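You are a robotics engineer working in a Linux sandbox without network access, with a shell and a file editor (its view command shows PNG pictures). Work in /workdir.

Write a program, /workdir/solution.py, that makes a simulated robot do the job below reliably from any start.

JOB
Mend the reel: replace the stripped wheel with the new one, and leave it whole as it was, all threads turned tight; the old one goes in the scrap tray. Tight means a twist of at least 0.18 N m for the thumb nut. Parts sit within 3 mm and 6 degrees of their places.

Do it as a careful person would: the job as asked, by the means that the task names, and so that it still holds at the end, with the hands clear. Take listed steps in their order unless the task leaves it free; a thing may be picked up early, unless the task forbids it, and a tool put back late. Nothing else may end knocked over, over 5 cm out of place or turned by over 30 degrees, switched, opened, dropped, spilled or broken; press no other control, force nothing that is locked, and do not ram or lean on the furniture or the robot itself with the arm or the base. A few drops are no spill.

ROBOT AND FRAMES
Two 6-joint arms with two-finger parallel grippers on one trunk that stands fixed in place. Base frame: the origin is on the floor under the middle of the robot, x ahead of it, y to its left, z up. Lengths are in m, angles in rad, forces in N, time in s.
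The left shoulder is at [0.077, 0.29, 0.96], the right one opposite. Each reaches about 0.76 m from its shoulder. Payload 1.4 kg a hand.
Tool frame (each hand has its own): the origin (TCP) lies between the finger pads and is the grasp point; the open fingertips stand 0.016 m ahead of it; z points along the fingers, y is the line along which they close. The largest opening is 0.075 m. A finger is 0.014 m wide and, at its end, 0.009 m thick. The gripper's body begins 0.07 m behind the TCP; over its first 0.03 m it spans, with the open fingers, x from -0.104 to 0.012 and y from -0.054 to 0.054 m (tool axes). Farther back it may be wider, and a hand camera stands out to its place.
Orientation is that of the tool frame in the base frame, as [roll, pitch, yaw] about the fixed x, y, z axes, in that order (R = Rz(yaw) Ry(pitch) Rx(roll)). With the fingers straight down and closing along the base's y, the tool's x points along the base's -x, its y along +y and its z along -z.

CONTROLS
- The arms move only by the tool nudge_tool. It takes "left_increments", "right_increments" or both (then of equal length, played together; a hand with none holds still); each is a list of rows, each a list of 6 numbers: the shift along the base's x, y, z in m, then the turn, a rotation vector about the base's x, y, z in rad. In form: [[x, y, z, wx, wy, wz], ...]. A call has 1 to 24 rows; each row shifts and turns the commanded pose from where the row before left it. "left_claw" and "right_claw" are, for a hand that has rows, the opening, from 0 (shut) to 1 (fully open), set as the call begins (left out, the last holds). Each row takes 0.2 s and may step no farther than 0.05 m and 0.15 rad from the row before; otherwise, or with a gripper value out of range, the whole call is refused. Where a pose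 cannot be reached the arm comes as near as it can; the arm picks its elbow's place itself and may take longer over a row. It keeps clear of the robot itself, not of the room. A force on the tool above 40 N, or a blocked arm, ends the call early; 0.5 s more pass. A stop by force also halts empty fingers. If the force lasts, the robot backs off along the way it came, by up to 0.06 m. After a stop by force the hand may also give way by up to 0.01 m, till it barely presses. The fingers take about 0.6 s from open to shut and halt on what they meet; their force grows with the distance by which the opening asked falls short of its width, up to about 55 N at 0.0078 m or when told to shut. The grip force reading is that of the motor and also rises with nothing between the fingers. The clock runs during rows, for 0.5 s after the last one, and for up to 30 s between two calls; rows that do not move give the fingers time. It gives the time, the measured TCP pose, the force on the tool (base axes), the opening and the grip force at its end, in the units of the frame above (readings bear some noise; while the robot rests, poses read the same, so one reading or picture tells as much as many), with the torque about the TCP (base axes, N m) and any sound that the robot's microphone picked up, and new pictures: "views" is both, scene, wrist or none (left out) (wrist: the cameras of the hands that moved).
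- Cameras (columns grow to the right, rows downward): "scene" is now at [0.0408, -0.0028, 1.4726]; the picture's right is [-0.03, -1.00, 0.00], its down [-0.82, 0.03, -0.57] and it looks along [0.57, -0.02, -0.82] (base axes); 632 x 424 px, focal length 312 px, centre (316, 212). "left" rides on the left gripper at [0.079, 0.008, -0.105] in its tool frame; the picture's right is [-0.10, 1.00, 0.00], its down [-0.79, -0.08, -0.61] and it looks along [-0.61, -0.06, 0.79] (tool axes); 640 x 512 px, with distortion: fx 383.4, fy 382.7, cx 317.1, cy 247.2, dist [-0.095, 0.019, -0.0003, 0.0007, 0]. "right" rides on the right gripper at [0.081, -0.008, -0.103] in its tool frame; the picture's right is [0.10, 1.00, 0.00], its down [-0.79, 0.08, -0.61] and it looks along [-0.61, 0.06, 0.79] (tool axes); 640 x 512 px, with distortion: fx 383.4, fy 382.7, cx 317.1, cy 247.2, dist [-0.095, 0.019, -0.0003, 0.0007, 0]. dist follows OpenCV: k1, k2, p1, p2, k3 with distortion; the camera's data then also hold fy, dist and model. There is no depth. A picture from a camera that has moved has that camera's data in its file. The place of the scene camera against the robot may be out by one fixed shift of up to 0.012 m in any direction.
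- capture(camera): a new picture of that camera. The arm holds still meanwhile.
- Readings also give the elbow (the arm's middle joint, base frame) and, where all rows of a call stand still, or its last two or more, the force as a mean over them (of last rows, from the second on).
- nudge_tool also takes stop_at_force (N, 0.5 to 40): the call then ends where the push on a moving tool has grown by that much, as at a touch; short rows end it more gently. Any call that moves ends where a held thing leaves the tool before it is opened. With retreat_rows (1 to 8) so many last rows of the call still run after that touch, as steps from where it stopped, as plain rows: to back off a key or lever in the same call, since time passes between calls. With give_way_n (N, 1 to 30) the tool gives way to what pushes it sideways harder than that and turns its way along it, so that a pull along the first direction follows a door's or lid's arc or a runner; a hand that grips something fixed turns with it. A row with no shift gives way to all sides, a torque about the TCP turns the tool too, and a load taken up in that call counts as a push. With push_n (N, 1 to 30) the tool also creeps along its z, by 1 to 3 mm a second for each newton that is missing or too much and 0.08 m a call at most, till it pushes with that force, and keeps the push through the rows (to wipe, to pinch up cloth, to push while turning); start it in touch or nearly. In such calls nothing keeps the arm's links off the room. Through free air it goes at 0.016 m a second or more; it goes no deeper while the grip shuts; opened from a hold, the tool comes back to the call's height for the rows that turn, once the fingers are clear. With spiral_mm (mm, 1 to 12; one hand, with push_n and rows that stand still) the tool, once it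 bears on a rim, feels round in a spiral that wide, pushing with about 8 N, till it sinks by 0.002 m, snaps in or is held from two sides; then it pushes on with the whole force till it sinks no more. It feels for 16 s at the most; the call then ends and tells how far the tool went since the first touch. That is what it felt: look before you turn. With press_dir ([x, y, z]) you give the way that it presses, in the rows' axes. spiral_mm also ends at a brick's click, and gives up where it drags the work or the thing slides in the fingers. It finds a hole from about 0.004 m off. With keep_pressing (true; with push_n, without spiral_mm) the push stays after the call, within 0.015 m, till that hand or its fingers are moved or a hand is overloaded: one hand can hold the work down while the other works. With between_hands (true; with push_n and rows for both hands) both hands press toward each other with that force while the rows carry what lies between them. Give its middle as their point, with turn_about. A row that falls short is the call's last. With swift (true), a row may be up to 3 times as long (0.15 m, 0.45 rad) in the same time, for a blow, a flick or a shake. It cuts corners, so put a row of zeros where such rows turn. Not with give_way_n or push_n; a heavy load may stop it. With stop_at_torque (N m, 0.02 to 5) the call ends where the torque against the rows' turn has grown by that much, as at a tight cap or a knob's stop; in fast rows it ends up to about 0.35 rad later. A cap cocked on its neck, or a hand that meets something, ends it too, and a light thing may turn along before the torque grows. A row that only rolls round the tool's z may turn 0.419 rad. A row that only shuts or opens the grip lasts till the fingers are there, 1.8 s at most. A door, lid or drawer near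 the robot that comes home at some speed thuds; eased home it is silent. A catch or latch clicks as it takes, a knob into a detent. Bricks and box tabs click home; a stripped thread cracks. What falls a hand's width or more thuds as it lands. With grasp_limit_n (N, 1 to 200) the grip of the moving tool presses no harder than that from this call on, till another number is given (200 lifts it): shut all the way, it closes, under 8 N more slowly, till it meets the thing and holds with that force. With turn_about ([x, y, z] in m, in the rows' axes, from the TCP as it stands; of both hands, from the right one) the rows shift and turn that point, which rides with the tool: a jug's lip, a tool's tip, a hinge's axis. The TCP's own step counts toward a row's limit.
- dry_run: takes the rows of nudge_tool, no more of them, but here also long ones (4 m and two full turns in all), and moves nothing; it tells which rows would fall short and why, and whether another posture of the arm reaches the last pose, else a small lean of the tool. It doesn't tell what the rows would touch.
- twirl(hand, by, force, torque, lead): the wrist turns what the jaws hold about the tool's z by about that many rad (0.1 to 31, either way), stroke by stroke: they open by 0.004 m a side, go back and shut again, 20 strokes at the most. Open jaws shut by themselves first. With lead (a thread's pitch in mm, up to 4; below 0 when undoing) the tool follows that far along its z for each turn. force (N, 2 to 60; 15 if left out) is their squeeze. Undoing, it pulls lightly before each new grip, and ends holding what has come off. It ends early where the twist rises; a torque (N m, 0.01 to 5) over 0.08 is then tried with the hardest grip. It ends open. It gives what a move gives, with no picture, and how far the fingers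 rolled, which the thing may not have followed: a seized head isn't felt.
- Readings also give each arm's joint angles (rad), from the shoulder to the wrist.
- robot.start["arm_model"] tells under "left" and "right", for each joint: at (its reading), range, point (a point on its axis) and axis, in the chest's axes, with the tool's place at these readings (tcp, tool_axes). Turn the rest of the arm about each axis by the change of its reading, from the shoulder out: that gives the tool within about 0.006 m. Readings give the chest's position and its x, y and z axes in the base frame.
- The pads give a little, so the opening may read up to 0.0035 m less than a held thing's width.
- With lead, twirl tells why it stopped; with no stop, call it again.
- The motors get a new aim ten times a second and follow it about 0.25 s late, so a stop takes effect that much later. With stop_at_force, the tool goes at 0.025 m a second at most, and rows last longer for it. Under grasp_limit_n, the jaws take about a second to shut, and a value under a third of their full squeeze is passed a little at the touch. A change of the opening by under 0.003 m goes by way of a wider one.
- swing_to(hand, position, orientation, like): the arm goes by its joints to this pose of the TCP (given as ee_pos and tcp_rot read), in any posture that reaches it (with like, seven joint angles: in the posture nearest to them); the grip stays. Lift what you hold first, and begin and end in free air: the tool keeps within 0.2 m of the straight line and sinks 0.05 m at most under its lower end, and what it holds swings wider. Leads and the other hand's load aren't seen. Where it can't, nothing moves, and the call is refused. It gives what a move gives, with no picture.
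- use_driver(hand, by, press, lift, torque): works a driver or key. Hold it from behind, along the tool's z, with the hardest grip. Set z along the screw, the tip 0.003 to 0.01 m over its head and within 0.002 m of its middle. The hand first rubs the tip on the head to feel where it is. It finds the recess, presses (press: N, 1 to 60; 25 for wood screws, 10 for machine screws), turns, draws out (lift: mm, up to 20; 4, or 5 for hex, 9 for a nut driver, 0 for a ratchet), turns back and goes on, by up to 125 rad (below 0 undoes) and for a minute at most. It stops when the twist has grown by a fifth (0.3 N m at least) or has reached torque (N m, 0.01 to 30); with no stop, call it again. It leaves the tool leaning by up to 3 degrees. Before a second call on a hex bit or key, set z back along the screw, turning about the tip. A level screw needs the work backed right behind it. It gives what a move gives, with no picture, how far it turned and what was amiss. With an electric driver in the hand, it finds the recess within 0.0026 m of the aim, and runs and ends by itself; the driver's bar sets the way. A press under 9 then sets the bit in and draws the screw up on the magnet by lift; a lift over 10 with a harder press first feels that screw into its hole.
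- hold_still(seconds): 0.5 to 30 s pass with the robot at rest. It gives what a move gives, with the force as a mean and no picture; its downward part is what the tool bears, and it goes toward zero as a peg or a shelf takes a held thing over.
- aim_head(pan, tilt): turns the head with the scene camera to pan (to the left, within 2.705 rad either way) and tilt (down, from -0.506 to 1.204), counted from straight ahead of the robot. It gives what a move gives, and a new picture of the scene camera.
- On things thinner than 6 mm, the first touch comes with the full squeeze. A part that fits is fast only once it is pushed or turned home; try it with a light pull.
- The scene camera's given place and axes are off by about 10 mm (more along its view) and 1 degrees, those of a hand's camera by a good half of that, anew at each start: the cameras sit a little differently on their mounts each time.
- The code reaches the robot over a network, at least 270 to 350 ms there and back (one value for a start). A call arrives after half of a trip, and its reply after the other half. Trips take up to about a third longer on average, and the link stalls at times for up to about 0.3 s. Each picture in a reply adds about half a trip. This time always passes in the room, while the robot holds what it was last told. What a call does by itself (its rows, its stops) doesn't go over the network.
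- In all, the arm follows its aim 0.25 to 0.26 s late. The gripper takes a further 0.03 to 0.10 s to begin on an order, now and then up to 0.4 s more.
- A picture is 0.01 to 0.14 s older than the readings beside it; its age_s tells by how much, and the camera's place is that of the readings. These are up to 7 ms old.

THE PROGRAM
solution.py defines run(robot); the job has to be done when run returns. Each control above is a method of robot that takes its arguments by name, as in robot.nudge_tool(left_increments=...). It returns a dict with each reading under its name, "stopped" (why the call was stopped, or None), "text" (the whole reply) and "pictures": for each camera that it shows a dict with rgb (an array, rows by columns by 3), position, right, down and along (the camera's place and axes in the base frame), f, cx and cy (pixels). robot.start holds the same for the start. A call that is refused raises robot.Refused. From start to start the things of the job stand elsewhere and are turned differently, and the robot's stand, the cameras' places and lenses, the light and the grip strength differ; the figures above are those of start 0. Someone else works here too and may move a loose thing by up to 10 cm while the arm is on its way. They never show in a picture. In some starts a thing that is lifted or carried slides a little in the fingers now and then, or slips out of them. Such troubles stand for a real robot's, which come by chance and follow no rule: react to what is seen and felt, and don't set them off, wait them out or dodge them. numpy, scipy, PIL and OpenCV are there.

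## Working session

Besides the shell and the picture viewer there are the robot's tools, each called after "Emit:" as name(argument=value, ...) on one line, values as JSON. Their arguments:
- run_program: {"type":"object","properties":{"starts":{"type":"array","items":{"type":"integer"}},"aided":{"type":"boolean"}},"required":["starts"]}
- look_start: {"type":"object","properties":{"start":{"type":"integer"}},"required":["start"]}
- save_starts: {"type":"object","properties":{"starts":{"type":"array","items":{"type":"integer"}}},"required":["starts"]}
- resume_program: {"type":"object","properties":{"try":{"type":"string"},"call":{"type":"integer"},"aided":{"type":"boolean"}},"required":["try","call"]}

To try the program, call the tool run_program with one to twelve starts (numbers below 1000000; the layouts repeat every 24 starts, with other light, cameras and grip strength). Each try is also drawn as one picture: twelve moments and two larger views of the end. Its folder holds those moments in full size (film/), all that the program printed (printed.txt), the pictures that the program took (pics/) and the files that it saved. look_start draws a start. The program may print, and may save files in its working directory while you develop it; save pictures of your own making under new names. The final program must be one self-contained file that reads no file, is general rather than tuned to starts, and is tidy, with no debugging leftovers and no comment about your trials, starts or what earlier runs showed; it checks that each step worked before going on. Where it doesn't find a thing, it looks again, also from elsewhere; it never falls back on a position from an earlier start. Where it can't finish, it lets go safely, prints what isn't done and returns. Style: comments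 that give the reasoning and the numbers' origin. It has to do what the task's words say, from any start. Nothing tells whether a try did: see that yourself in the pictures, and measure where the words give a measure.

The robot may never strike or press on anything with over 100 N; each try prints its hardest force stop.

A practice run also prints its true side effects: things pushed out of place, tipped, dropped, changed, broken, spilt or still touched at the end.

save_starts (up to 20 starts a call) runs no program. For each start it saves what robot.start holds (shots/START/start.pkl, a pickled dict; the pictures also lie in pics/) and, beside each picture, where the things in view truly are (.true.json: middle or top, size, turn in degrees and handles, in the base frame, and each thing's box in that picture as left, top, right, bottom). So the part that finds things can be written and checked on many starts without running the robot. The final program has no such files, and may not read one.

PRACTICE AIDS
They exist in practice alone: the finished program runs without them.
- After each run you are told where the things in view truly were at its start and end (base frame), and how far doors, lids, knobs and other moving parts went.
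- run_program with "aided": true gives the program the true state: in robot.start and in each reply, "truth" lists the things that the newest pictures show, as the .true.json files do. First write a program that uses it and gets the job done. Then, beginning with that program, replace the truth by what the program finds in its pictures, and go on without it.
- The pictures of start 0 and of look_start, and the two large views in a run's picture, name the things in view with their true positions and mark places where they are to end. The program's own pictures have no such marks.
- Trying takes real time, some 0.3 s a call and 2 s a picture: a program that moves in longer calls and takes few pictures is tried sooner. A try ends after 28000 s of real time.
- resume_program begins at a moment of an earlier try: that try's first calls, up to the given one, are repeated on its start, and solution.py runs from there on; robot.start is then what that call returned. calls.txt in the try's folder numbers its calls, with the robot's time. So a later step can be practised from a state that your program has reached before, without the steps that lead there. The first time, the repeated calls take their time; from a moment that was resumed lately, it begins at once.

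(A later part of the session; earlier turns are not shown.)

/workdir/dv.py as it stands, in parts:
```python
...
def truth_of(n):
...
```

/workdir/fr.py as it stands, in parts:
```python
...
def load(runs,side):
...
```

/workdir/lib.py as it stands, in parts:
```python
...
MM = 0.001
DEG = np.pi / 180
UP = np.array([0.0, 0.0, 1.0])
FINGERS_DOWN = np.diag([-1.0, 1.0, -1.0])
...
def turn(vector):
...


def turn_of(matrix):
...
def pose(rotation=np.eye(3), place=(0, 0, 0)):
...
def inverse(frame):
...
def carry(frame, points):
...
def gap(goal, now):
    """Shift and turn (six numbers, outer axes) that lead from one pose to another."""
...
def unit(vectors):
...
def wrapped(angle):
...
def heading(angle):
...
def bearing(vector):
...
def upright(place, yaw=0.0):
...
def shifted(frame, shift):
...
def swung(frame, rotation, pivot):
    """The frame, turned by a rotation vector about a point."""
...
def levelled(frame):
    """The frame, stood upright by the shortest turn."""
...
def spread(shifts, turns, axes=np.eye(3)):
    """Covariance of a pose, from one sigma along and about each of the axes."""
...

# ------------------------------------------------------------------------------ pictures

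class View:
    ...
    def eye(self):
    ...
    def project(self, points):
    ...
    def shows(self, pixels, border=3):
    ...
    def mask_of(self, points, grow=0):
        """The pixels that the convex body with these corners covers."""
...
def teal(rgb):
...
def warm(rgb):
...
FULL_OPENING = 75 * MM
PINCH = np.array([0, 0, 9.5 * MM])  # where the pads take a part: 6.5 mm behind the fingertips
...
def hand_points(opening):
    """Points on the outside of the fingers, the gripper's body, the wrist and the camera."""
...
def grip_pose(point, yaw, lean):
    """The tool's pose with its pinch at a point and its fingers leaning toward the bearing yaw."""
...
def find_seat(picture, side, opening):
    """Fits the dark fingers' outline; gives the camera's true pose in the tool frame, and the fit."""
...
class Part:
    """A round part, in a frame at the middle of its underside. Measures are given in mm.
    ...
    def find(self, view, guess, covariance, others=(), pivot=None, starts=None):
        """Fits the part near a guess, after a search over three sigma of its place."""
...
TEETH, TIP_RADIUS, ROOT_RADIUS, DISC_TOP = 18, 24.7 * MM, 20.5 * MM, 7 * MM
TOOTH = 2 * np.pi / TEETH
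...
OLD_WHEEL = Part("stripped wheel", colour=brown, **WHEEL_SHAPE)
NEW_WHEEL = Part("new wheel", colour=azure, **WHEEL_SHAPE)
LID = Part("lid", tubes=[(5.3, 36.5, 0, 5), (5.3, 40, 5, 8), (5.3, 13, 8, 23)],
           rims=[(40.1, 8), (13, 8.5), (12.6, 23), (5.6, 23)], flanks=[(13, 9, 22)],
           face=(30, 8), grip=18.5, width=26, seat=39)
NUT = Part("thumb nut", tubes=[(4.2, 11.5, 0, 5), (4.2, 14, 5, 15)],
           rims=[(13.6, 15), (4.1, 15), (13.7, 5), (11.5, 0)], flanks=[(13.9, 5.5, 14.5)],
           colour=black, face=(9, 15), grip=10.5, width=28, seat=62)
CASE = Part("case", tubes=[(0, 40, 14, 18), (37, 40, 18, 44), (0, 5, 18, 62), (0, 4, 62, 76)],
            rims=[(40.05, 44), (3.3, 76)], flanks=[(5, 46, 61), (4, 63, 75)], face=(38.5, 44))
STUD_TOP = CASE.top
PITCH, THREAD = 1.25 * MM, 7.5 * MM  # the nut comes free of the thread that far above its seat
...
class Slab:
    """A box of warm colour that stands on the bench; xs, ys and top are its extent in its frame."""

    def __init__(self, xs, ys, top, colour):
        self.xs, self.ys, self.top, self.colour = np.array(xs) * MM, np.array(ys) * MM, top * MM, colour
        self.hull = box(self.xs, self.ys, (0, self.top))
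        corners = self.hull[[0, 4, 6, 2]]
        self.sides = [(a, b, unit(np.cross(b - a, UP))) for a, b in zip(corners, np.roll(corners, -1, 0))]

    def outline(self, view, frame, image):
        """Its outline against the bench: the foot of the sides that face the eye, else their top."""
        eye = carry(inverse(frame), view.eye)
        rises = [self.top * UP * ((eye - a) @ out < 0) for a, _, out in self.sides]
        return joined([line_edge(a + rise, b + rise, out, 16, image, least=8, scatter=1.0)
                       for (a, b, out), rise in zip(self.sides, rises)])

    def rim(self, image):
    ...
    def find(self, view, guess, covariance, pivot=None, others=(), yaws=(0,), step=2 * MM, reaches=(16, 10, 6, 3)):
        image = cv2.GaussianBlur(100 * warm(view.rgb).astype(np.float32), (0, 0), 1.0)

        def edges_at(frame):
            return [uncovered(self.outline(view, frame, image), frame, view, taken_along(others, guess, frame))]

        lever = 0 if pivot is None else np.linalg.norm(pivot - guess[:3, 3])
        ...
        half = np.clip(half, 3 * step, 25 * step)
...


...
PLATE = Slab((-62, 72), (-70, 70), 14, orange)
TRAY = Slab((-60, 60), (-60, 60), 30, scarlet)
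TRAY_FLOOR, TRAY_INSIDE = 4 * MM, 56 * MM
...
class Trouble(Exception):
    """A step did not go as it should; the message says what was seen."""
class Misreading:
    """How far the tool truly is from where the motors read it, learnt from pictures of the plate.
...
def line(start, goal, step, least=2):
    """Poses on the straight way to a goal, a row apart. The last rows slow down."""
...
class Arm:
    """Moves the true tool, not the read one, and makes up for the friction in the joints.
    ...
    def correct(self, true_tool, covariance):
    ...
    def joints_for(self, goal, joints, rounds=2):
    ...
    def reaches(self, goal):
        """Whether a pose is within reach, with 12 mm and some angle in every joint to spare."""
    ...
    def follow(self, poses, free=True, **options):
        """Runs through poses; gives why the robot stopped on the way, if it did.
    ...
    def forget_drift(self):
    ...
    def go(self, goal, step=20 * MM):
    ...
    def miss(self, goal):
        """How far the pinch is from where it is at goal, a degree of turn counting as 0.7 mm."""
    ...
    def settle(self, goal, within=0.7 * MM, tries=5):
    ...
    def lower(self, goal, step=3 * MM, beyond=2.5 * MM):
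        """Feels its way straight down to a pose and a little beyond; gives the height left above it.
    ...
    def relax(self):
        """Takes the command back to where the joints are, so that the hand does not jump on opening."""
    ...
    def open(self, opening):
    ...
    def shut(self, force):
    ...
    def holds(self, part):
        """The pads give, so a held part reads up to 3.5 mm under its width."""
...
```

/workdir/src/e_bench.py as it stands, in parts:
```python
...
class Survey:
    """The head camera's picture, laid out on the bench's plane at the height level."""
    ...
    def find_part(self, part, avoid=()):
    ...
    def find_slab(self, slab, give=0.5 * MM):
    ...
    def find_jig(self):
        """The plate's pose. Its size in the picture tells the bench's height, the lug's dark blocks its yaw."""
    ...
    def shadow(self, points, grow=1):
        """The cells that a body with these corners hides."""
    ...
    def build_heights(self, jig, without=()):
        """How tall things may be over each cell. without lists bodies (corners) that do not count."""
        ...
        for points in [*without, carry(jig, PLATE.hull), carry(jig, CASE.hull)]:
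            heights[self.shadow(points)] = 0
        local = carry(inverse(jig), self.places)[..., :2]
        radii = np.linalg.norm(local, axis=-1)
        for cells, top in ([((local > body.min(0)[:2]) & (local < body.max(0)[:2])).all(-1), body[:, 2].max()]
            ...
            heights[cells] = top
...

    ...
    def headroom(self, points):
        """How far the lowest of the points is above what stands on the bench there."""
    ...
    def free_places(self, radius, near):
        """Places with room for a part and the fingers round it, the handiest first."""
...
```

View /workdir/v/a.png

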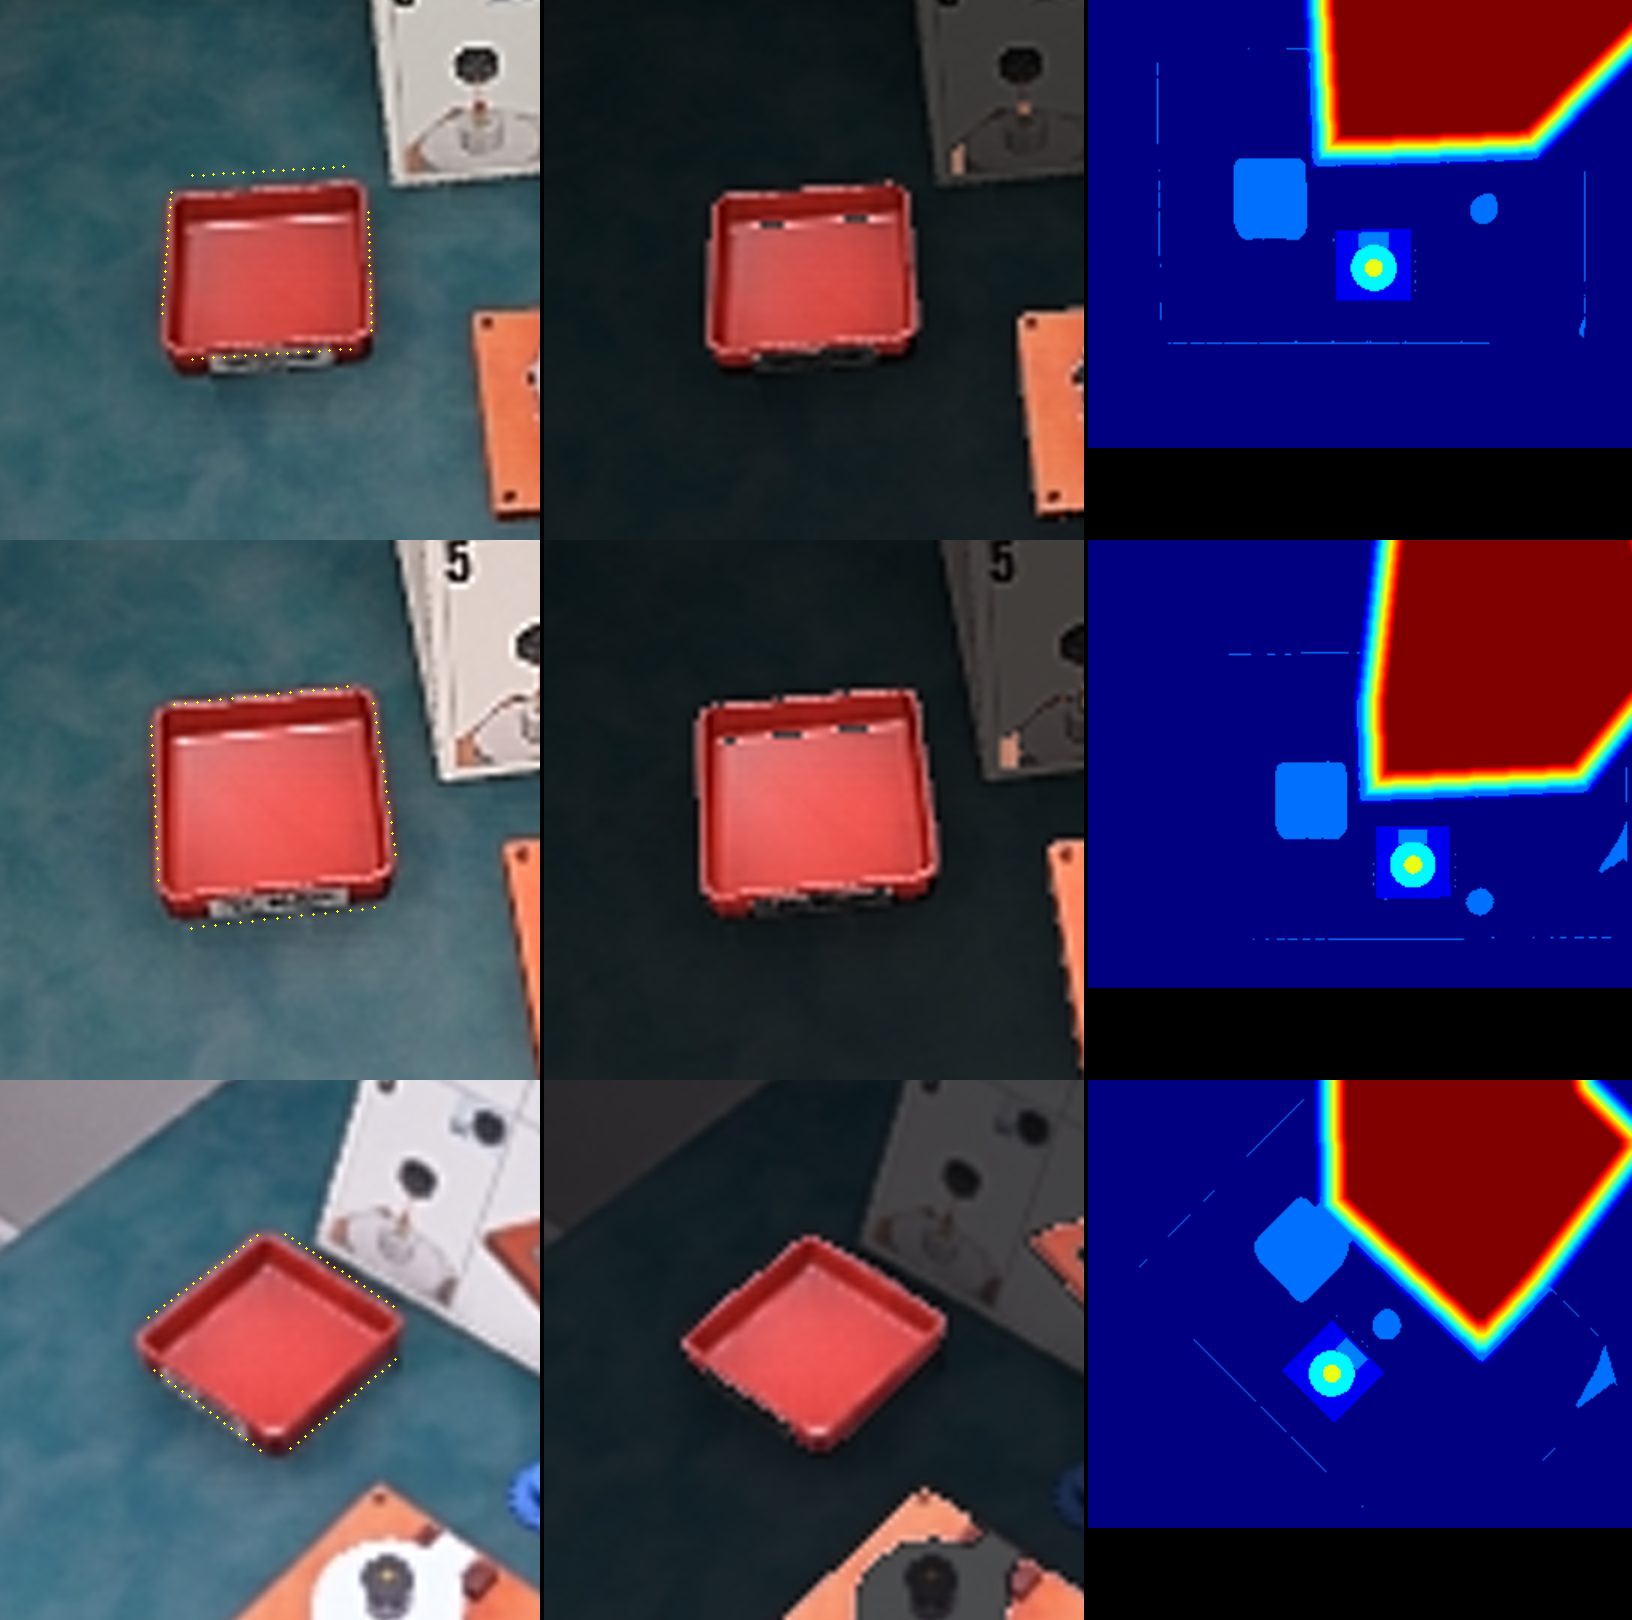

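```bash
cd /workdir; python - <<'E'
s=open('/workdir/src/c_models.py').read()
s=s.replace('''        image = cv2.GaussianBlur(100 * warm(view.rgb).astype(np.float32), (0, 0), 1.0)
''','''        # Whatever is not bench counts for most, so that a white label does not break the outline.
        image = cv2.GaussianBlur(np.float32(35 * warm(view.rgb) + 65 * ~teal(view.rgb)), (0, 0), 1.0)
''')
s=s.replace('''    def __init__(self, xs, ys, top, colour):
        self.xs, self.ys, self.top, self.colour = np.array(xs) * MM, np.array(ys) * MM, top * MM, colour
''','''    def __init__(self, xs, ys, top, colour, taper=0):
        self.xs, self.ys, self.top, self.taper = np.array(xs) * MM, np.array(ys) * MM, top * MM, taper * MM
        self.colour = colour
''')
s=s.replace("rises = [self.top * UP * ((eye - a) @ out < 0) for a, _, out in self.sides]","rises = [self.top * UP if (eye - a) @ out < 0 else -self.taper * out for a, _, out in self.sides]")
s=s.replace("30, scarlet)","30, scarlet, taper=3)")
open('/workdir/src/c_models.py','w').write(s)
s=open('/workdir/src/e_bench.py').read()
s=s.replace('''            heights[self.shadow(points)] = 0
''','''            heights[self.shadow(points)] = 0
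        heights = ndimage.grey_opening(heights, 3)  # drops the fringes that are left
''')
open('/workdir/src/e_bench.py','w').write(s)
E
cat > src/f_job.py <<'E'
# ------------------------------------------------------------------------------ the job

HOVER = 105 * MM  # height of the pinch at which a held part clears the stud by 10 mm
LOW_HOVER = 40 * MM  # above a grip on the bench: clears every loose thing
JAW_ROOM = 16 * MM  # how much wider than a part the jaws open
GRIP_FORCE = 30.0  # N; the pads then slip on the nut at about 0.5 N m, well short of harming the thread
SCREWING_LEAN = 15 * DEG  # with this lean the wrist stands over the pinch, and turning leaves the arm still
TIGHT = 0.33  # N m: the 0.18 asked for, and room for the friction in the reading
HEAD_VIEWS = ((-0.1, 0.95), (0.3, 0.9), (-0.5, 0.9), (0.0, 0.75))


class Hold:
    """A part in a hand: its pose in the tool frame, as expected at the grasp and as last seen."""

    def __init__(self, arm, part, expected, covariance):
        self.arm, self.part, self.expected, self.covariance = arm, part, expected, covariance
        self.local, self.count = expected, 0

    @property
    def frame(self):
        return self.arm.tool @ self.local

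    def tool_for(self, place, yaw):
        """The tool's pose, facing yaw, that stands the part upright at a place."""
        part = levelled(self.frame)
        part = swung(part, wrapped(yaw - facing(part @ inverse(self.local))) * UP, part[:3, 3])
        return pose(part[:3, :3], place) @ inverse(self.local)


def facing(tool):
    """The bearing toward which the fingers lean, read off the line along which they close."""
    return bearing(tool[:3, 1]) - np.pi / 2


class Job:

    def __init__(self, robot):
        self.robot = robot
        self.arms = [Arm(robot, side) for side in ("right", "left")]
        self.jig, self.survey, self.hold = None, None, None
        self.stack = {}  # what sits on the jig, with its pose
        self.tooth_phase = 0.0

    # ---------------------------------------------------------------- looking

    def above(self, place, height):
        return np.r_[place[:2], self.jig[2, 3] + height]

    @property
    def post(self):
        return self.stack[CASE][:3, 3]

    def stand_clear(self, arm, out=0.0):
        sign = np.sign(arm.shoulder[1])
        goal = pose(turn(0.3 * sign * UP) @ FINGERS_DOWN, [0.25 - out, (0.38 + out) * sign, 1.0])
        if arm.miss(goal) > 15 * MM:
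            self.travel(arm, goal)

    def look_over_bench(self, attempt=0):
        """A picture from the head with both arms aside; later attempts look from other angles."""
        for arm in self.arms:
            self.stand_clear(arm, out=0.03 * min(attempt, 2))
        pan, tilt = HEAD_VIEWS[attempt % len(HEAD_VIEWS)]
        picture = self.robot.aim_head(pan=pan, tilt=tilt)["pictures"]["scene"]
        if self.jig is None:
            self.jig = Survey(picture, 0.75).find_jig()  # a usual bench's height, to start the fit from
        if self.jig is not None:
            self.survey = Survey(picture, self.jig[2, 3])
            self.survey.build_heights(self.jig)

    def seek(self, name, finder):
        for attempt in range(len(HEAD_VIEWS)):
            self.look_over_bench(attempt)
            found = finder()
            if found is not None:
                return found
        raise Trouble(f"the {name} is not to be seen")

    def find_reel(self):
        self.seek("reel's plate", lambda: self.jig)
        self.stack = {part: self.jig @ upright(part.seat * UP) for part in (CASE, OLD_WHEEL, LID, NUT)}

    def others(self, part=None):
        held = [(self.hold.part, self.hold.frame)] if self.hold else []
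        return [(other, frame) for other, frame in [*self.stack.items(), *held] if other is not part]

    def look(self, arm):
        """A picture from the hand. Where it shows the plate, that tells where the hand truly is."""
        view = arm.look()
        view.fixed = False
        if view.shows(view.project(carry(self.jig, PLATE.rim(None).points))).mean() > 0.2:
            fit = find_plate(view, self.jig, 2 * arm.doubt + spread(1.5 * MM, 0.5 * DEG), arm.tool[:3, 3],
                             self.others())
            if fit.sure:
                arm.correct(self.jig @ inverse(fit.frame) @ arm.tool, fit.covariance + spread(0.1 * MM, 0.05 * DEG))
                view.frame, view.fixed = arm.tool @ arm.seat, True
        return view

    def get_bearings(self, arm):
        """Finds how the hand's camera sits, and then the plate, from far enough back to see it whole."""
        if arm.misreading.fixes:
            return
        picture = self.robot.start["pictures"][arm.side]
        arm.seat, fit = find_seat(picture, arm.side, self.robot.start[arm.side + "_width"])
        way = (self.post - arm.shoulder) * [1, 1, 0]
        for height, back, swing in ((0.19, 0.07, 0), (0.2, 0.11, 0.4), (0.16, 0.05, -0.4)):
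            yaw = bearing(way) + swing
            point = self.above(self.post - heading(yaw) * max(back, np.linalg.norm(way) - 0.41), height)
            self.travel(arm, grip_pose(point, yaw, 10 * DEG))
            if fit.share < 0.7:
                arm.seat, fit = find_seat(self.robot.capture(camera=arm.side)["pictures"][arm.side], arm.side, arm.opening)
            if fit.share >= 0.7 and self.look(arm).fixed:
                return
        raise Trouble(f"the {arm.side} hand's camera does not find the plate")

    def see_reel(self, view):
        """The reel sits loose in the jig and shifts by a millimetre or two; follows it by its rim."""
        part = LID if LID in self.stack else CASE
        guess = self.jig @ upright(part.seat * UP)
        guess[:2, 3] = self.stack[part][:2, 3]
        fit = part.find(view, guess, spread([2 * MM, 2 * MM, 0.15 * MM], 0.1 * DEG), self.others(part))
        if fit.sure:
            for frame in self.stack.values():
                frame[:2, 3] = fit.frame[:2, 3]
        return fit.sure

    def see_on_post(self, view, part, height):
        """Fits a part that is on the post at about this height."""
        guess = pose(self.stack.get(part, self.jig)[:3, :3], self.above(self.post, height))
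        yaw = 20 * DEG if part.toothed else 0.1 * DEG
        return part.find(view, guess, spread([0.3 * MM, 0.3 * MM, 3 * MM], [1 * DEG, 1 * DEG, yaw]), self.others(part))

    def see_held(self, view):
        """Measures how the part sits in the fingers; it may have slid or turned between the pads."""
        hold, tool = self.hold, self.hold.arm.tool
        if not hold.arm.holds(hold.part):
            raise Trouble(f"the {hold.part.name} is no longer between the fingers")
        axes, pinch = np.kron(np.eye(2), tool[:3, :3]), hold.arm.pinch
        guess = tool @ hold.expected
        fit = hold.part.find(view, guess, axes @ hold.covariance @ axes.T, pivot=pinch)
        if not fit.sure or fit.count < 0.85 * hold.count or fit.strain > 3.5:
            loose = spread([3.5 * MM, 0.3 * MM, 3.5 * MM], [1 * DEG, 12 * DEG, 1 * DEG], tool[:3, :3])
            loose[3:, 3:] += hold.part.toothed * np.outer(guess[:3, 2], guess[:3, 2]) * TOOTH ** 2
            starts = [swung(guess, angle * DEG * tool[:3, 1], pinch) for angle in range(-30, 31, 6)]
            wide = hold.part.find(view, guess, loose, pivot=pinch, starts=starts)
            if wide.sure and wide.count > fit.count + 3:
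                fit = wide
                hold.expected = inverse(tool) @ fit.frame
                hold.covariance = axes.T @ fit.covariance @ axes + spread(0.3 * MM, 0.5 * DEG)
        if fit.sure:
            hold.local, hold.count = inverse(tool) @ fit.frame, fit.count
        return fit.sure

    # ---------------------------------------------------------------- planning and travel

    def travel(self, arm, goal):
        """Goes straight to a pose, but over whatever stands in the way."""
        hold = self.hold if self.hold and self.hold.arm is arm else None
        poses = line(arm.tool, goal, 14 * MM if hold else 25 * MM)
        if self.survey:
            points = hand_points(arm.opening)
            if hold:
                points = np.r_[points, carry(hold.local, np.r_[hold.part.hull, hold.part.hull * [0.5, 0.5, 1]])]
            lacks = np.array([max(6 * MM - self.survey.headroom(carry(frame, points)), 0) for frame in poses])
            lifts = ndimage.maximum_filter1d(lacks, 5)
            poses = [shifted(frame, lift * UP) for frame, lift in zip([arm.tool, *poses], [lifts[0], *lifts])]
            poses += line(poses[-1], goal, 10 * MM) if lifts[-1] > 0 else []
        arm.run(poses)

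    def yaw_at(self, arm, part, place, lean, on_bench=True):
        """A yaw at which the hand can hold a part that stands at a place, and lift it; None if none."""
        point = place + part.grip * UP
        high = point + LOW_HOVER * UP if on_bench else self.above(point, HOVER)
        for swing in (0, 25, -25, 50, -50, 75, -75):
            yaw = bearing(place - arm.shoulder) + swing * DEG
            low = grip_pose(point, yaw, lean)
            points = carry(low, hand_points(part.width + JAW_ROOM))
            fingers = np.linalg.norm(points - point, axis=1) < 0.06
            clear = self.survey.headroom(points[~fingers]) > 10 * MM
            if clear and (not on_bench or self.survey.headroom(points[fingers]) > -1 * MM):
                if arm.reaches(low) and arm.reaches(grip_pose(high, yaw, lean)):
                    return yaw
                if swing == 0 and lean > 10 * DEG:
                    return None  # leaning straight away from the shoulder reaches farthest
        return None

    def grips(self, part, place, on_post):
        """The ways to take a part: arm, lean and yaw, the nearer arm and the usual lean first."""
        arms = sorted(self.arms, key=lambda arm: np.linalg.norm(arm.shoulder - self.post) + np.linalg.norm(arm.shoulder - place))
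        for lean in np.array([15, 20, 10, 25, 30, 5, 35, 40]) * DEG:
            for arm in arms:
                yaw = self.yaw_at(arm, part, place, lean, not on_post)
                if yaw is not None:
                    yield arm, lean, yaw

    def place_on_bench(self, arm, part, lean, near):
        for place in self.survey.free_places(part.radius, near)[:150:2]:
            if np.linalg.norm((place - arm.shoulder)[:2]) < 0.46 + 0.22 * lean:
                yaw = self.yaw_at(arm, part, place, lean)
                if yaw is not None:
                    return place, yaw
        return None

    def pose_in_tray(self, arm, tray, lean):
        """A tool pose that puts a wheel on the tray's floor, tipped a little if it is far to reach."""
        room = TRAY_INSIDE - OLD_WHEEL.radius - 10 * MM
        toward = unit((carry(inverse(tray), arm.shoulder) * [1, 1, 0]))
        for tip, share in ((0, 0), (0, 0.6), (0, 1), (10, 0.6), (10, 1), (20, 1)):
            place = carry(tray, share * room * toward / np.abs(toward).max() + TRAY_FLOOR * UP)
            height = OLD_WHEEL.grip * np.cos(tip * DEG) + OLD_WHEEL.radius * np.sin(tip * DEG)
            for swing in (0, 20, -20):
                low = grip_pose(place + height * UP, bearing(place - arm.shoulder) + swing * DEG, lean + tip * DEG)
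                points = carry(low, hand_points(OLD_WHEEL.width + JAW_ROOM))
                body = points[np.linalg.norm(points - carry(low, PINCH), axis=1) > 0.06]
                if self.survey.headroom(body) > 10 * MM and arm.reaches(low) and arm.reaches(shifted(low, LOW_HOVER * UP)):
                    return low
        return None

    # ---------------------------------------------------------------- taking and putting

    def close_on(self, arm, part, frame, covariance):
        """Shuts the jaws on a part that was seen at frame. They centre it along their line."""
        arm.shut(GRIP_FORCE)
        if not arm.holds(part):
            raise Trouble(f"the fingers closed to {arm.opening / MM:.0f} mm, not on the {part.name}")
        local = inverse(arm.tool) @ frame
        held_at = carry(local, part.grip * UP)
        local = swung(local, [np.arcsin(local[1, 2]) * np.sign(local[2, 2]), 0, 0], held_at)
        axes = np.kron(np.eye(2), arm.tool[:3, :3])
        self.hold = Hold(arm, part, shifted(local, [0, -held_at[1], 0]),
                         axes.T @ covariance @ axes + spread(0.5 * MM, [0.7 * DEG, 1 * DEG, 1 * DEG]))

    def let_go(self, arm, width):
        arm.relax()
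        arm.open(width + JAW_ROOM)
        self.hold = None

    def come_over_post(self, arm, yaw, lean, opening):
        self.get_bearings(arm)
        self.travel(arm, grip_pose(self.above(self.post, HOVER), yaw, lean))
        if abs(arm.opening - opening) > 3 * MM:
            arm.open(opening)
        for back in (0, 25 * MM):
            if back:
                arm.go(shifted(arm.tool, back * (UP - heading(yaw))))
            view = self.look(arm)
            if view.fixed and self.see_reel(view):
                return view
        raise Trouble("the reel is not to be seen in its jig")

    def take_from_post(self, arm, part, yaw, lean):
        view = self.come_over_post(arm, yaw, lean, part.width + JAW_ROOM)
        height = self.stack[part][2, 3] - self.jig[2, 3]
        for above in (6 * MM, 0):
            fit = self.see_on_post(view, part, height)
            if not fit.sure:
                raise Trouble(f"the {part.name} is not to be seen on the post")
            self.stack[part], height = fit.frame, fit.frame[2, 3] - self.jig[2, 3]
            goal = grip_pose(carry(fit.frame, part.grip * UP), yaw, lean)
            if above:
                arm.settle(grip_pose(self.above(carry(goal, PINCH), HOVER), yaw, lean), 2 * MM)
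                arm.go(shifted(goal, above * UP), 10 * MM)
                view = self.look(arm)
                self.see_reel(view)
        arm.settle(goal, 0.5 * MM)
        self.close_on(arm, part, fit.frame, fit.covariance)
        self.stack.pop(part)
        self.draw_off(arm)

    def draw_off(self, arm):
        arm.rise(self.jig[2, 3] + HOVER - arm.pinch[2], 7 * MM)
        view = self.look(arm)
        self.see_held(view)
        self.see_reel(view)

    def take_from_bench(self, arm, part, place, yaw, lean):
        self.get_bearings(arm)
        frame, doubt = upright(place), spread([8 * MM, 8 * MM, 3 * MM], [1 * DEG, 1 * DEG, TOOTH if part.toothed else 1e-3])
        self.travel(arm, grip_pose(place + (part.grip + LOW_HOVER) * UP, yaw, lean))
        arm.open(FULL_OPENING if part is not NUT else 55 * MM)
        for above in (20 * MM, 6 * MM, 0):
            view = self.look(arm)
            fit = part.find(view, pose(frame[:3, :3], self.above(frame[:3, 3], 0)), doubt, self.others())
            if not fit.sure:
                raise Trouble(f"the {part.name} is not where it was")
            frame, doubt[:2, :2] = fit.frame, np.eye(2) * (3 * MM) ** 2
            goal = grip_pose(carry(frame, part.grip * UP), yaw, lean)
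            if above == 6 * MM:
                arm.open(part.width + JAW_ROOM)
            if above:
                arm.go(shifted(goal, above * UP), 8 * MM)
        arm.settle(goal, 0.6 * MM)
        self.close_on(arm, part, frame, fit.covariance)
        arm.rise(12 * MM, 12 * MM)
        self.see_held(self.look(arm))
        arm.rise(LOW_HOVER - 12 * MM, LOW_HOVER)

    def set_on_bench(self, arm, place, yaw):
        part = self.hold.part
        self.travel(arm, self.hold.tool_for(place + LOW_HOVER * UP, yaw))
        view = self.look(arm)
        self.see_held(view)
        arm.go(self.hold.tool_for(place + 7 * MM * UP, yaw), 10 * MM)
        arm.lower(self.hold.tool_for(place, yaw), beyond=10 * MM)
        self.let_go(arm, part.width)
        arm.rise(LOW_HOVER, LOW_HOVER / 2)

    def set_in_tray(self, arm, tray, lean):
        goal = self.pose_in_tray(arm, tray, lean)
        self.travel(arm, shifted(goal, LOW_HOVER * UP))
        view = self.look(arm)
        self.see_held(view)
        view.hidden |= view.mask_of(carry(self.hold.frame, self.hold.part.hull), 3)
        fit = TRAY.find(view, tray, spread([10 * MM, 10 * MM, 2 * MM], [1 * DEG, 1 * DEG, 5 * DEG]))
        if fit.share < 0.6:
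            raise Trouble("the tray is not where it was")
        goal = shifted(goal, fit.frame[:3, 3] - tray[:3, 3])
        arm.go(shifted(goal, LOW_HOVER * UP))
        arm.go(shifted(goal, 7 * MM * UP), 10 * MM)
        arm.lower(goal, beyond=10 * MM)
        self.let_go(arm, OLD_WHEEL.width - 6 * MM)
        arm.rise(LOW_HOVER, LOW_HOVER / 2)

    def set_on_post(self, arm, yaw):
        """Lines the part's bore up over the stud and feels it down; tries anew where it is held up."""
        hold = self.hold
        part = hold.part
        seat = part.seat + (THREAD if part is NUT else 0)
        self.travel(arm, hold.tool_for(self.above(self.post, HOVER - part.grip), yaw))
        if part.toothed:
            yaw += wrapped(TEETH * (self.tooth_phase - bearing(hold.frame[:3, 0]))) / TEETH
        for attempt in range(6):
            for looks in range(6):
                view = self.look(arm)
                seen = self.see_held(view)
                self.see_reel(view)
                aim = hold.tool_for(self.above(self.post, STUD_TOP + 3.5 * MM), yaw)
                off = np.linalg.norm((hold.frame[:3, 3] - self.post)[:2])
                if looks and seen and off < 0.45 * MM and arm.miss(aim) < 1.5 * MM:
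                    break
                if off > 2 * MM:
                    arm.go(shifted(aim, 4 * MM * UP))
                arm.settle(aim, 0.3 * MM)
            left = arm.lower(hold.tool_for(self.above(self.post, seat), yaw), 3 * MM if part is NUT else 5 * MM)
            if left < 2 * MM:
                self.stack[part] = pose(levelled(hold.frame)[:3, :3], self.above(self.post, seat))
                return
            print(f"The {part.name} is held up {left / MM:.0f} mm above its seat; lining it up again.")
            arm.relax()
            arm.rise(self.jig[2, 3] + STUD_TOP + 6 * MM - hold.frame[2, 3])
        raise Trouble(f"the {part.name} does not go onto the post")

    def leave_post(self, arm, part):
        """Lets go of a part on the post, and checks from above that it sits as it should."""
        self.let_go(arm, part.width)
        arm.rise(self.jig[2, 3] + HOVER - arm.pinch[2], 25 * MM)
        view = self.look(arm)
        self.see_reel(view)
        fit = self.see_on_post(view, part, part.seat)
        if not fit.sure or abs(fit.frame[2, 3] - self.jig[2, 3] - part.seat) > 1.5 * MM:
            raise Trouble(f"the {part.name} does not sit on its seat")

    # ---------------------------------------------------------------- the thread

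    def plan_strokes(self):
        """The arm that can turn farthest over the post, the yaw in the middle of its stroke, and half of it."""
        for half in np.array([80, 65, 50, 35]) * DEG:
            for arm in sorted(self.arms, key=lambda arm: np.linalg.norm(arm.shoulder - self.post)):
                middle = bearing(self.post - arm.shoulder)
                poses = [grip_pose(self.above(self.post, height), middle + share * half, SCREWING_LEAN)
                         for height in (NUT.seat + NUT.grip, HOVER) for share in (-1, -0.5, 0, 0.5, 1)]
                if all(self.survey.headroom(carry(frame, hand_points(FULL_OPENING))) > 10 * MM and
                       arm.reaches(frame) for frame in poses):
                    return arm, middle, half
        raise Trouble("neither hand can turn over the post")

    def swing_round_nut(self, arm, yaw, point, climb=0.0, **options):
        """Turns the hand about the post to a yaw, its pinch at point and climbing on the way."""
        start = facing(arm.tool)
        angle = wrapped(yaw - start)
        count = int(abs(angle) / 0.135) + 2
        shares = np.r_[np.arange(1, count), count - 0.35, count] / count
        return arm.follow([grip_pose(point + share * climb * UP, start + share * angle, SCREWING_LEAN)
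                           for share in shares], **options)

    def grip_nut(self, arm, yaw, rise):
        """Takes the nut on its stud afresh at a yaw; gives how high above its seat it was seen."""
        if abs(wrapped(yaw - facing(arm.tool))) > 0.1:
            self.swing_round_nut(arm, yaw, self.above(self.post, NUT.seat + rise + NUT.grip + 1.5 * MM))
        view = self.look(arm)
        self.see_reel(view)
        fit = self.see_on_post(view, NUT, NUT.seat + rise)
        if not fit.sure:
            raise Trouble("the thumb nut is not to be seen on its stud")
        self.stack[NUT] = fit.frame
        arm.settle(grip_pose(self.above(self.post, fit.frame[2, 3] - self.jig[2, 3] + NUT.grip), yaw, SCREWING_LEAN))
        self.close_on(arm, NUT, fit.frame, fit.covariance)
        return fit.frame[2, 3] - self.jig[2, 3] - NUT.seat

    def turn_nut(self, arm, yaw, **options):
        """One stroke with the nut held, along its thread and leaning on it lightly; gives the angle turned."""
        start = facing(arm.tool)
        point = np.r_[self.post[:2], arm.pinch[2] - 1 * MM]
        stopped = self.swing_round_nut(arm, yaw, point, wrapped(yaw - start) / (2 * np.pi) * PITCH, free=False, **options)
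        if not stopped:
            arm.forget_drift()
        return wrapped(facing(arm.tool) - start), stopped

    def unscrew(self):
        """Undoes the nut, and ends holding it above the stud."""
        arm, middle, half = self.plan_strokes()
        view = self.come_over_post(arm, middle, SCREWING_LEAN, NUT.width + JAW_ROOM)
        fit = self.see_on_post(view, NUT, NUT.seat + THREAD / 2)
        if not fit.sure:
            raise Trouble("the thumb nut is not to be seen on its stud")
        rise = counted = fit.frame[2, 3] - self.jig[2, 3] - NUT.seat
        arm.settle(grip_pose(self.above(self.post, HOVER), middle, SCREWING_LEAN), 2 * MM)
        arm.go(grip_pose(self.above(self.post, NUT.seat + rise + NUT.grip + 2 * MM), middle, SCREWING_LEAN), 10 * MM)
        for yaw in (middle, middle + half):  # learn how the arm errs along the stroke
            self.swing_round_nut(arm, yaw, arm.pinch)
            self.look(arm)
        for _ in range(int(10 * np.pi / half)):
            rise = self.grip_nut(arm, middle - half, rise)
            climbed = self.turn_nut(arm, middle + half)[0] / (2 * np.pi) * PITCH
            rise, counted = min(rise + climbed, THREAD + 0.5 * MM), counted + climbed
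            if counted > THREAD + 0.4 * MM and rise > THREAD - 0.2 * MM:
                # Still on the thread, the nut would lift the whole reel: try 4 mm and watch the lid.
                arm.rise(4 * MM)
                self.stack.pop(NUT)
                lid = self.see_on_post(self.look(arm), LID, LID.seat)
                if lid.sure and lid.frame[2, 3] - self.jig[2, 3] < LID.seat + 1.2 * MM:
                    self.draw_off(arm)
                    return arm
                arm.lower(shifted(arm.tool, -4 * MM * UP))
            self.let_go(arm, NUT.width)
        raise Trouble("the thumb nut does not come off")

    def screw_down(self, arm, middle, half):
        """Runs the nut, which the hand holds on the stud, down its thread and tightens it."""
        rise = THREAD
        for _ in range(int(12 * np.pi / half)):
            angle, stopped = self.turn_nut(arm, middle - half, stop_at_torque=0.2)
            rise = max(rise + angle / (2 * np.pi) * PITCH, 0)
            print("stroke", angle / DEG, stopped, arm.twist, rise / MM)
            if rise < 1 * MM and (stopped or arm.twist > 0.2):
                while arm.twist < TIGHT and wrapped(facing(arm.tool) - middle) > -half:
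                    self.turn_nut(arm, facing(arm.tool) - 5 * DEG)
                    print("twist", arm.twist)
                if arm.twist >= TIGHT:
                    return
            self.let_go(arm, NUT.width)
            rise = self.grip_nut(arm, middle + half, rise)
        raise Trouble("the thumb nut does not come tight")

    # ---------------------------------------------------------------- the steps

    def remove_nut(self):
        arm = self.unscrew()
        spot = self.place_on_bench(arm, NUT, SCREWING_LEAN, self.post)
        self.set_on_bench(arm, *spot)

    def remove_lid(self):
        self.look_over_bench()
        for arm, lean, yaw in self.grips(LID, self.stack[LID][:3, 3], True):
            spot = self.place_on_bench(arm, LID, lean, self.post)
            if spot:
                self.take_from_post(arm, LID, yaw, lean)
                return self.set_on_bench(arm, *spot)

    def scrap_old_wheel(self):
        tray = self.seek("scrap tray", lambda: self.survey.find_slab(TRAY))
        for arm, lean, yaw in self.grips(OLD_WHEEL, self.stack[OLD_WHEEL][:3, 3], True):
            if self.pose_in_tray(arm, tray, lean) is not None:
                self.take_from_post(arm, OLD_WHEEL, yaw, lean)
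                self.tooth_phase = bearing(self.hold.frame[:3, 0])
                return self.set_in_tray(arm, tray, lean)

    def mount(self, part):
        place = self.seek(part.name, lambda: self.survey.find_part(part, [(self.post, 0.06)]))
        self.survey.build_heights(self.jig, [carry(upright(place), part.hull * [1.15, 1.15, 1])])
        strokes = self.plan_strokes() if part is NUT else None
        for arm, lean, yaw in self.grips(part, place, False):
            post_yaw = self.yaw_at(arm, part, self.above(self.post, part.seat), lean, False)
            if strokes:
                post_yaw = strokes[1] if arm is strokes[0] and lean == SCREWING_LEAN else None
            if post_yaw is not None:
                self.come_over_post(arm, post_yaw, lean, FULL_OPENING)
                self.take_from_bench(arm, part, place, yaw, lean)
                self.set_on_post(arm, post_yaw)
                if strokes:
                    self.screw_down(*strokes)
                return self.leave_post(arm, part)
        raise Trouble(f"no hand can bring the {part.name} to the post")

    def mend(self):
        self.find_reel()
        self.remove_nut()
        self.remove_lid()
        self.scrap_old_wheel()
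        for part in (NEW_WHEEL, LID, NUT):
            self.mount(part)
        self.look_over_bench()


def run(robot):
    Job(robot).mend()
E
cat > ex/dev.py <<'E'


# ======================= development wrapper (not part of the solution)
import pickle, traceback, functools, time as _time, os
np.set_printoptions(precision=2, suppress=True, linewidth=220)
_LOG, _STATE = [], {'n': 0, 'clock': 0, 'truth': {}}
def _say(*a): print(f"[{_STATE['n']:4d} {_STATE['clock']:6.1f}]", *a, flush=True)
class _Proxy:
    def __init__(s, r): s._r = r; s.start = r.start; s.Refused = r.Refused
    def __getattr__(s, name):
        f = getattr(s._r, name)
        def call(**k):
            r = f(**k); _STATE['n'] += 1; _STATE['clock'] = r.get('clock', _STATE['clock'])
            for t in r.get('truth') or []:
                if 'centre' in t: _STATE['truth'][t['name']] = t
            if r.get('pictures'): _STATE['pic'] = list(r['pictures'].values())[0]; _STATE['picn'] = _STATE['n']; _PICS[_STATE['n']] = _pack(_STATE['pic'])
            _LOG.append((name, k, {a: b for a, b in r.items() if a != 'pictures'}))
            extra = [l for l in r['text'].split('\n') if l and not l.startswith(('left_', 'right_', 'chest', 'head', 'clock'))]
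            if r.get('stopped') or (extra and name == 'nudge_tool'): _say('  !!', name, r.get('stopped'), extra)
            return r
        return call
_PICS, _FITS, _FIX, _MOVES = {}, [], [], []
def _pack(p): return {**p, 'rgb': cv2.imencode('.png', np.asarray(p['rgb']))[1]}
def _truth(name):
    t = _STATE['truth'].get({'lid': 'reel lid', 'case': 'reel case'}.get(name, name))
    return '' if t is None else f"T{np.array(t['centre'])*1000} y{t['yaw']:.0f} t{t['tilt']}"
_find = Part.find
def _pfind(self, view, guess, covariance, others=(), pivot=None, starts=None):
    f = _find(self, view, guess, covariance, others, pivot, starts); j = _STATE['job'].jig
    rel = (f.frame[:3, 3] - j[:3, 3]) * 1000
    _say(f"    fit {self.name:14s} {'ok ' if f.sure else 'NO '} n{f.count} sh{f.share:.2f} st{f.strain:.1f} at{rel} tilt{f.frame[:2,2]/DEG} d{(f.frame[:3,3]-guess[:3,3])*1000}", 'WIDE' if starts else '', _truth(self.name))
    _FITS.append(dict(pic=_STATE['picn'], name=self.name, cam=view.frame, hidden=np.packbits(view.hidden), guess=guess, cov=covariance, others=[(p.name, q.copy()) for p, q in others], pivot=pivot, starts=starts, frame=f.frame.copy(), found=f.found, agrees=f.agrees, sure=f.sure, truth=dict(_STATE['truth']), jig=j))
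    return f
Part.find = _pfind
_plate = find_plate
def find_plate(view, guess, covariance, pivot, others):
    f = _plate(view, guess, covariance, pivot, others); d = f.frame @ inverse(guess)
    _say(f"    plate {'ok ' if f.sure else 'NO '} n{f.count} sh{f.share:.2f} st{f.strain:.1f} d{(carry(d,pivot)-pivot)*1000} r{turn_of(d[:3,:3])/DEG} prior{np.sqrt(np.diag(covariance))[:3]*1000} sd{np.sqrt(np.diag(f.covariance))[:3]*1000}")
    _FITS.append(dict(pic=_STATE['picn'], name='plate', cam=view.frame, hidden=np.packbits(view.hidden), guess=guess, cov=covariance, others=[(p.name, q.copy()) for p, q in others], pivot=pivot, frame=f.frame, found=f.found, agrees=f.agrees, sure=f.sure))
    return f
_slab = Slab.find
def _sfind(self, view, guess, covariance, *a, **k):
    f = _slab(self, view, guess, covariance, *a, **k)
    if self is TRAY:
        _say(f"    tray n{f.count} sh{f.share:.2f} d{(f.frame[:3,3]-guess[:3,3])*1000}")
        _FITS.append(dict(pic=_STATE['picn'], name='tray', cam=view.frame, hidden=np.packbits(view.hidden), guess=guess, cov=covariance, frame=f.frame, found=f.found, agrees=f.agrees, sure=f.share > 0.6))
    return f
Slab.find = _sfind
_learn = Misreading.learn
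def _mlearn(self, *a): _FIX.append((self.chain.points[0][1], *a)); _learn(self, *a)
Misreading.learn = _mlearn
_follow = Arm.follow
def _afollow(self, poses, **k):
    q0, l0, t0 = self.joints, self.lead, self.tool; r = _follow(self, poses, **k); g = gap(self.tool, poses[-1])
    _MOVES.append((self.side, q0, l0, self.joints_for(poses[-1], self.joints), self.joints, self.play, len(poses), k, _STATE['n']))
    _say(f"      mv {self.side[0]} {len(poses):2d} by{gap(poses[-1],t0)[:3]*1000} err{g[:3]*1000} {g[3:]/DEG} w{self.opening*1000:.1f} tw{self.twist:.2f}", '' if k.get('free', True) else 'contact')
    return r
Arm.follow = _afollow
def _brief(x):
    if isinstance(x, Part): return x.name
    if isinstance(x, Arm): return x.side
    if isinstance(x, (float, np.floating)): return f'{x:.3f}'
    if isinstance(x, np.ndarray): return str(np.round((x[:3, 3] if x.ndim == 2 else x) * 1000))
    if isinstance(x, (tuple, list)): return '(' + ', '.join(map(_brief, x)) + ')'
    return x if isinstance(x, str) else type(x).__name__ if x is not None and not isinstance(x, (int, bool)) else str(x)
def _trace(cls, name):
    f = getattr(cls, name)
    @functools.wraps(f)
    def g(self, *a, **k):
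        _say(name, *map(_brief, a)); r = f(self, *a, **k)
        if r is not None: _say(' ', name, '->', _brief(r))
        return r
    setattr(cls, name, g)
for _n in list(vars(Job)):
    if callable(vars(Job)[_n]) and not _n.startswith(('_', 'see_', 'above', 'others', 'yaw_at', 'grips', 'swing_round', 'stand_clear', 'travel', 'pose_in', 'place_on', 'let_go', 'fits')) and _n != 'look': _trace(Job, _n)
_trace(Arm, 'lower')
_init = Job.__init__
def _jinit(self, robot): _STATE['job'] = self; _init(self, robot)
Job.__init__ = _jinit
_run = run
def run(robot):
    t = _time.time()
    try: _run(_Proxy(robot))
    except BaseException: _say('CRASH', traceback.format_exc()[-900:])
    finally:
        j = _STATE.get('job'); _say('END real', round(_time.time() - t), 'cpu', round(_time.process_time()), [a.play * 1000 for a in j.arms])
        pickle.dump(dict(start={k: v for k, v in robot.start.items() if k != 'pictures'}, log=_LOG, pics=_PICS, fits=_FITS, fixes=_FIX, moves=_MOVES, seats=[a.seat for a in j.arms]), open('log.pkl', 'wb'))
E
cat > build.sh <<'E'
#!/bin/bash
cd /workdir; cat src/[a-z]_*.py > lib.py
if [ "$1" = final ]; then cp lib.py solution.py; else cat lib.py ex/dev.py > solution.py; fi
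E
sh build.sh; cat > t5.py <<'E'
from dv import *
class R: pass
for d in sorted(glob.glob('runs/014_start*')):
    st,L=pickle.load(open(d+'/log.pkl','rb')); r=L[2][3]; T=truth_of(int(d.split('start')[1]))
    T.update({t['name']:t for t in r['truth'] if 'centre' in t})
    t=time.time(); rb=R(); rb.start=st; J=Job(rb)
    J.jig=Survey(r['pictures']['scene'],0.75).find_jig(); S=J.survey=Survey(r['pictures']['scene'],J.jig[2,3]); S.build_heights(J.jig)
    J.stack={p:J.jig@upright(p.seat*UP) for p in (CASE,OLD_WHEEL,LID,NUT)}
    tray=S.find_slab(TRAY); w=S.find_part(NEW_WHEEL); off=J.jig[:3,3]-np.r_[T['reel lid']['centre'][:2],0.74]
    print(d[-7:],'post',J.post,'tray err',(tray[:2,3]-off[:2]-T['scrap tray']['centre'][:2])*1000 if 'scrap tray' in T else '')
    try:
        a,m,h=J.plan_strokes(); print('   strokes',a.side,round(h/DEG),'nut',J.place_on_bench(a,NUT,SCREWING_LEAN,J.post),round(time.time()-t,1))
    except Trouble as e: print('   ',e)
    for a,l,y in J.grips(OLD_WHEEL,J.stack[OLD_WHEEL][:3,3],True):
        g=J.pose_in_tray(a,tray,l)
        if g is not None: print('   tray',a.side,round(l/DEG),round(np.arccos(-g[2,2])/DEG),carry(inverse(tray),carry(g,PINCH))*1000,round(time.time()-t,1)); break
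    S.build_heights(J.jig,[carry(upright(w),NEW_WHEEL.hull*[1.15,1.15,1])])
    for a,l,y in J.grips(NEW_WHEEL,w,False):
        py=J.yaw_at(a,NEW_WHEEL,J.above(J.post,0.018),l,False)
        if py is not None: print('   new',a.side,round(l/DEG),round((y-bearing(w-a.shoulder))/DEG),round(time.time()-t,1)); break
E
python t5.py
```

```text
_start0 post [0.49 0.03 0.74] tray err [-1.17  0.32]
   strokes left 80 nut (array([0.47, 0.15, 0.74]), np.float64(-0.3447906144667945)) 1.5
   tray left 15 15 [-12.9    1.98  22.  ] 1.8
   new right 20 0 2.0
start11 post [ 0.45 -0.03  0.76] tray err 
   strokes right 80 nut (array([ 0.35, -0.11,  0.76]), np.float64(0.572185435882772)) 1.2
   tray left 20 40 [-21.5   -8.32  29.29] 3.8
   new right 15 0 3.9
start12 post [ 0.49 -0.07  0.76] tray err [2.95 0.97]
   strokes right 80 nut (array([ 0.48, -0.2 ,  0.76]), np.float64(0.2402027789629837)) 1.3
   tray right 25 45 [-21.5  -17.06  29.29] 4.6
   new right 15 0 4.7
start15 post [ 0.37 -0.16  0.73] tray err [2.74 2.54]
   strokes right 80 nut (array([ 0.36, -0.03,  0.73]), np.float64(0.729572854495476)) 1.3
   tray right 15 15 [ 0. -0. 22.] 1.3
   new right 15 0 1.4
start17 post [ 0.49 -0.11  0.76] tray err [3.46 1.09]
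   strokes right 80 nut (array([ 0.39, -0.12,  0.76]), np.float64(0.49283201625483397)) 1.3
   tray right 20 40 [-21.5  -15.23  29.29] 2.8
   new right 30 25 4.1
_start2 post [0.48 0.02 0.74] tray err [ 0.95 -1.93]
   strokes left 65 nut (array([0.47, 0.15, 0.74]), np.float64(-0.3447906144667945)) 1.6
   tray left 15 15 [-12.9    2.08  22.  ] 1.7
   new right 30 0 2.8
start20 post [0.49 0.03 0.74] tray err [-0.26  1.32]
   strokes left 80 nut (array([0.47, 0.16, 0.74]), np.float64(-0.3186162254230283)) 1.3
   tray left 15 15 [-12.9    2.11  22.  ] 1.4
   new left 30 0 2.7
start21 post [ 0.52 -0.16  0.75] tray err [0.51 1.4 ]
   strokes right 80 nut (array([ 0.48, -0.03,  0.75]), np.float64(0.5702761116629925)) 1.3
   tray right 20 40 [-21.5  -12.59  29.29] 2.8
   new right 20 0 3.0
_start4 post [ 0.48 -0.18  0.73] tray err [0.12 0.39]
   strokes right 80 nut (array([ 0.46, -0.05,  0.73]), np.float64(0.5548837856931518)) 1.1
   tray right 15 35 [-21.5  -13.1   29.29] 1.8
   new right 15 0 1.9
_start7 post [ 0.49 -0.11  0.76] tray err [2.97 3.23]
   strokes right 80 nut (array([ 0.48, -0.24,  0.76]), np.float64(0.1315165758408925)) 1.3
   tray right 25 45 [-21.5  -15.39  29.29] 4.6
   new right 20 0 4.8
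_start8 post [ 0.39 -0.18  0.73] tray err [-2.33 -0.65]
   strokes right 80 nut (array([ 0.38, -0.05,  0.73]), np.float64(0.6653256107714699)) 1.2
   tray right 15 15 [ 0. -0. 22.] 1.2
   new right 15 0 1.3
_start9 post [ 0.5  -0.07  0.75] tray err [-4.86  1.28]
   strokes right 80 nut (array([ 0.51, -0.21,  0.75]), np.float64(0.2023271207110081)) 1.2
   tray right 25 45 [-21.5  -16.38  29.29] 4.3
   new right 15 0 4.3
```

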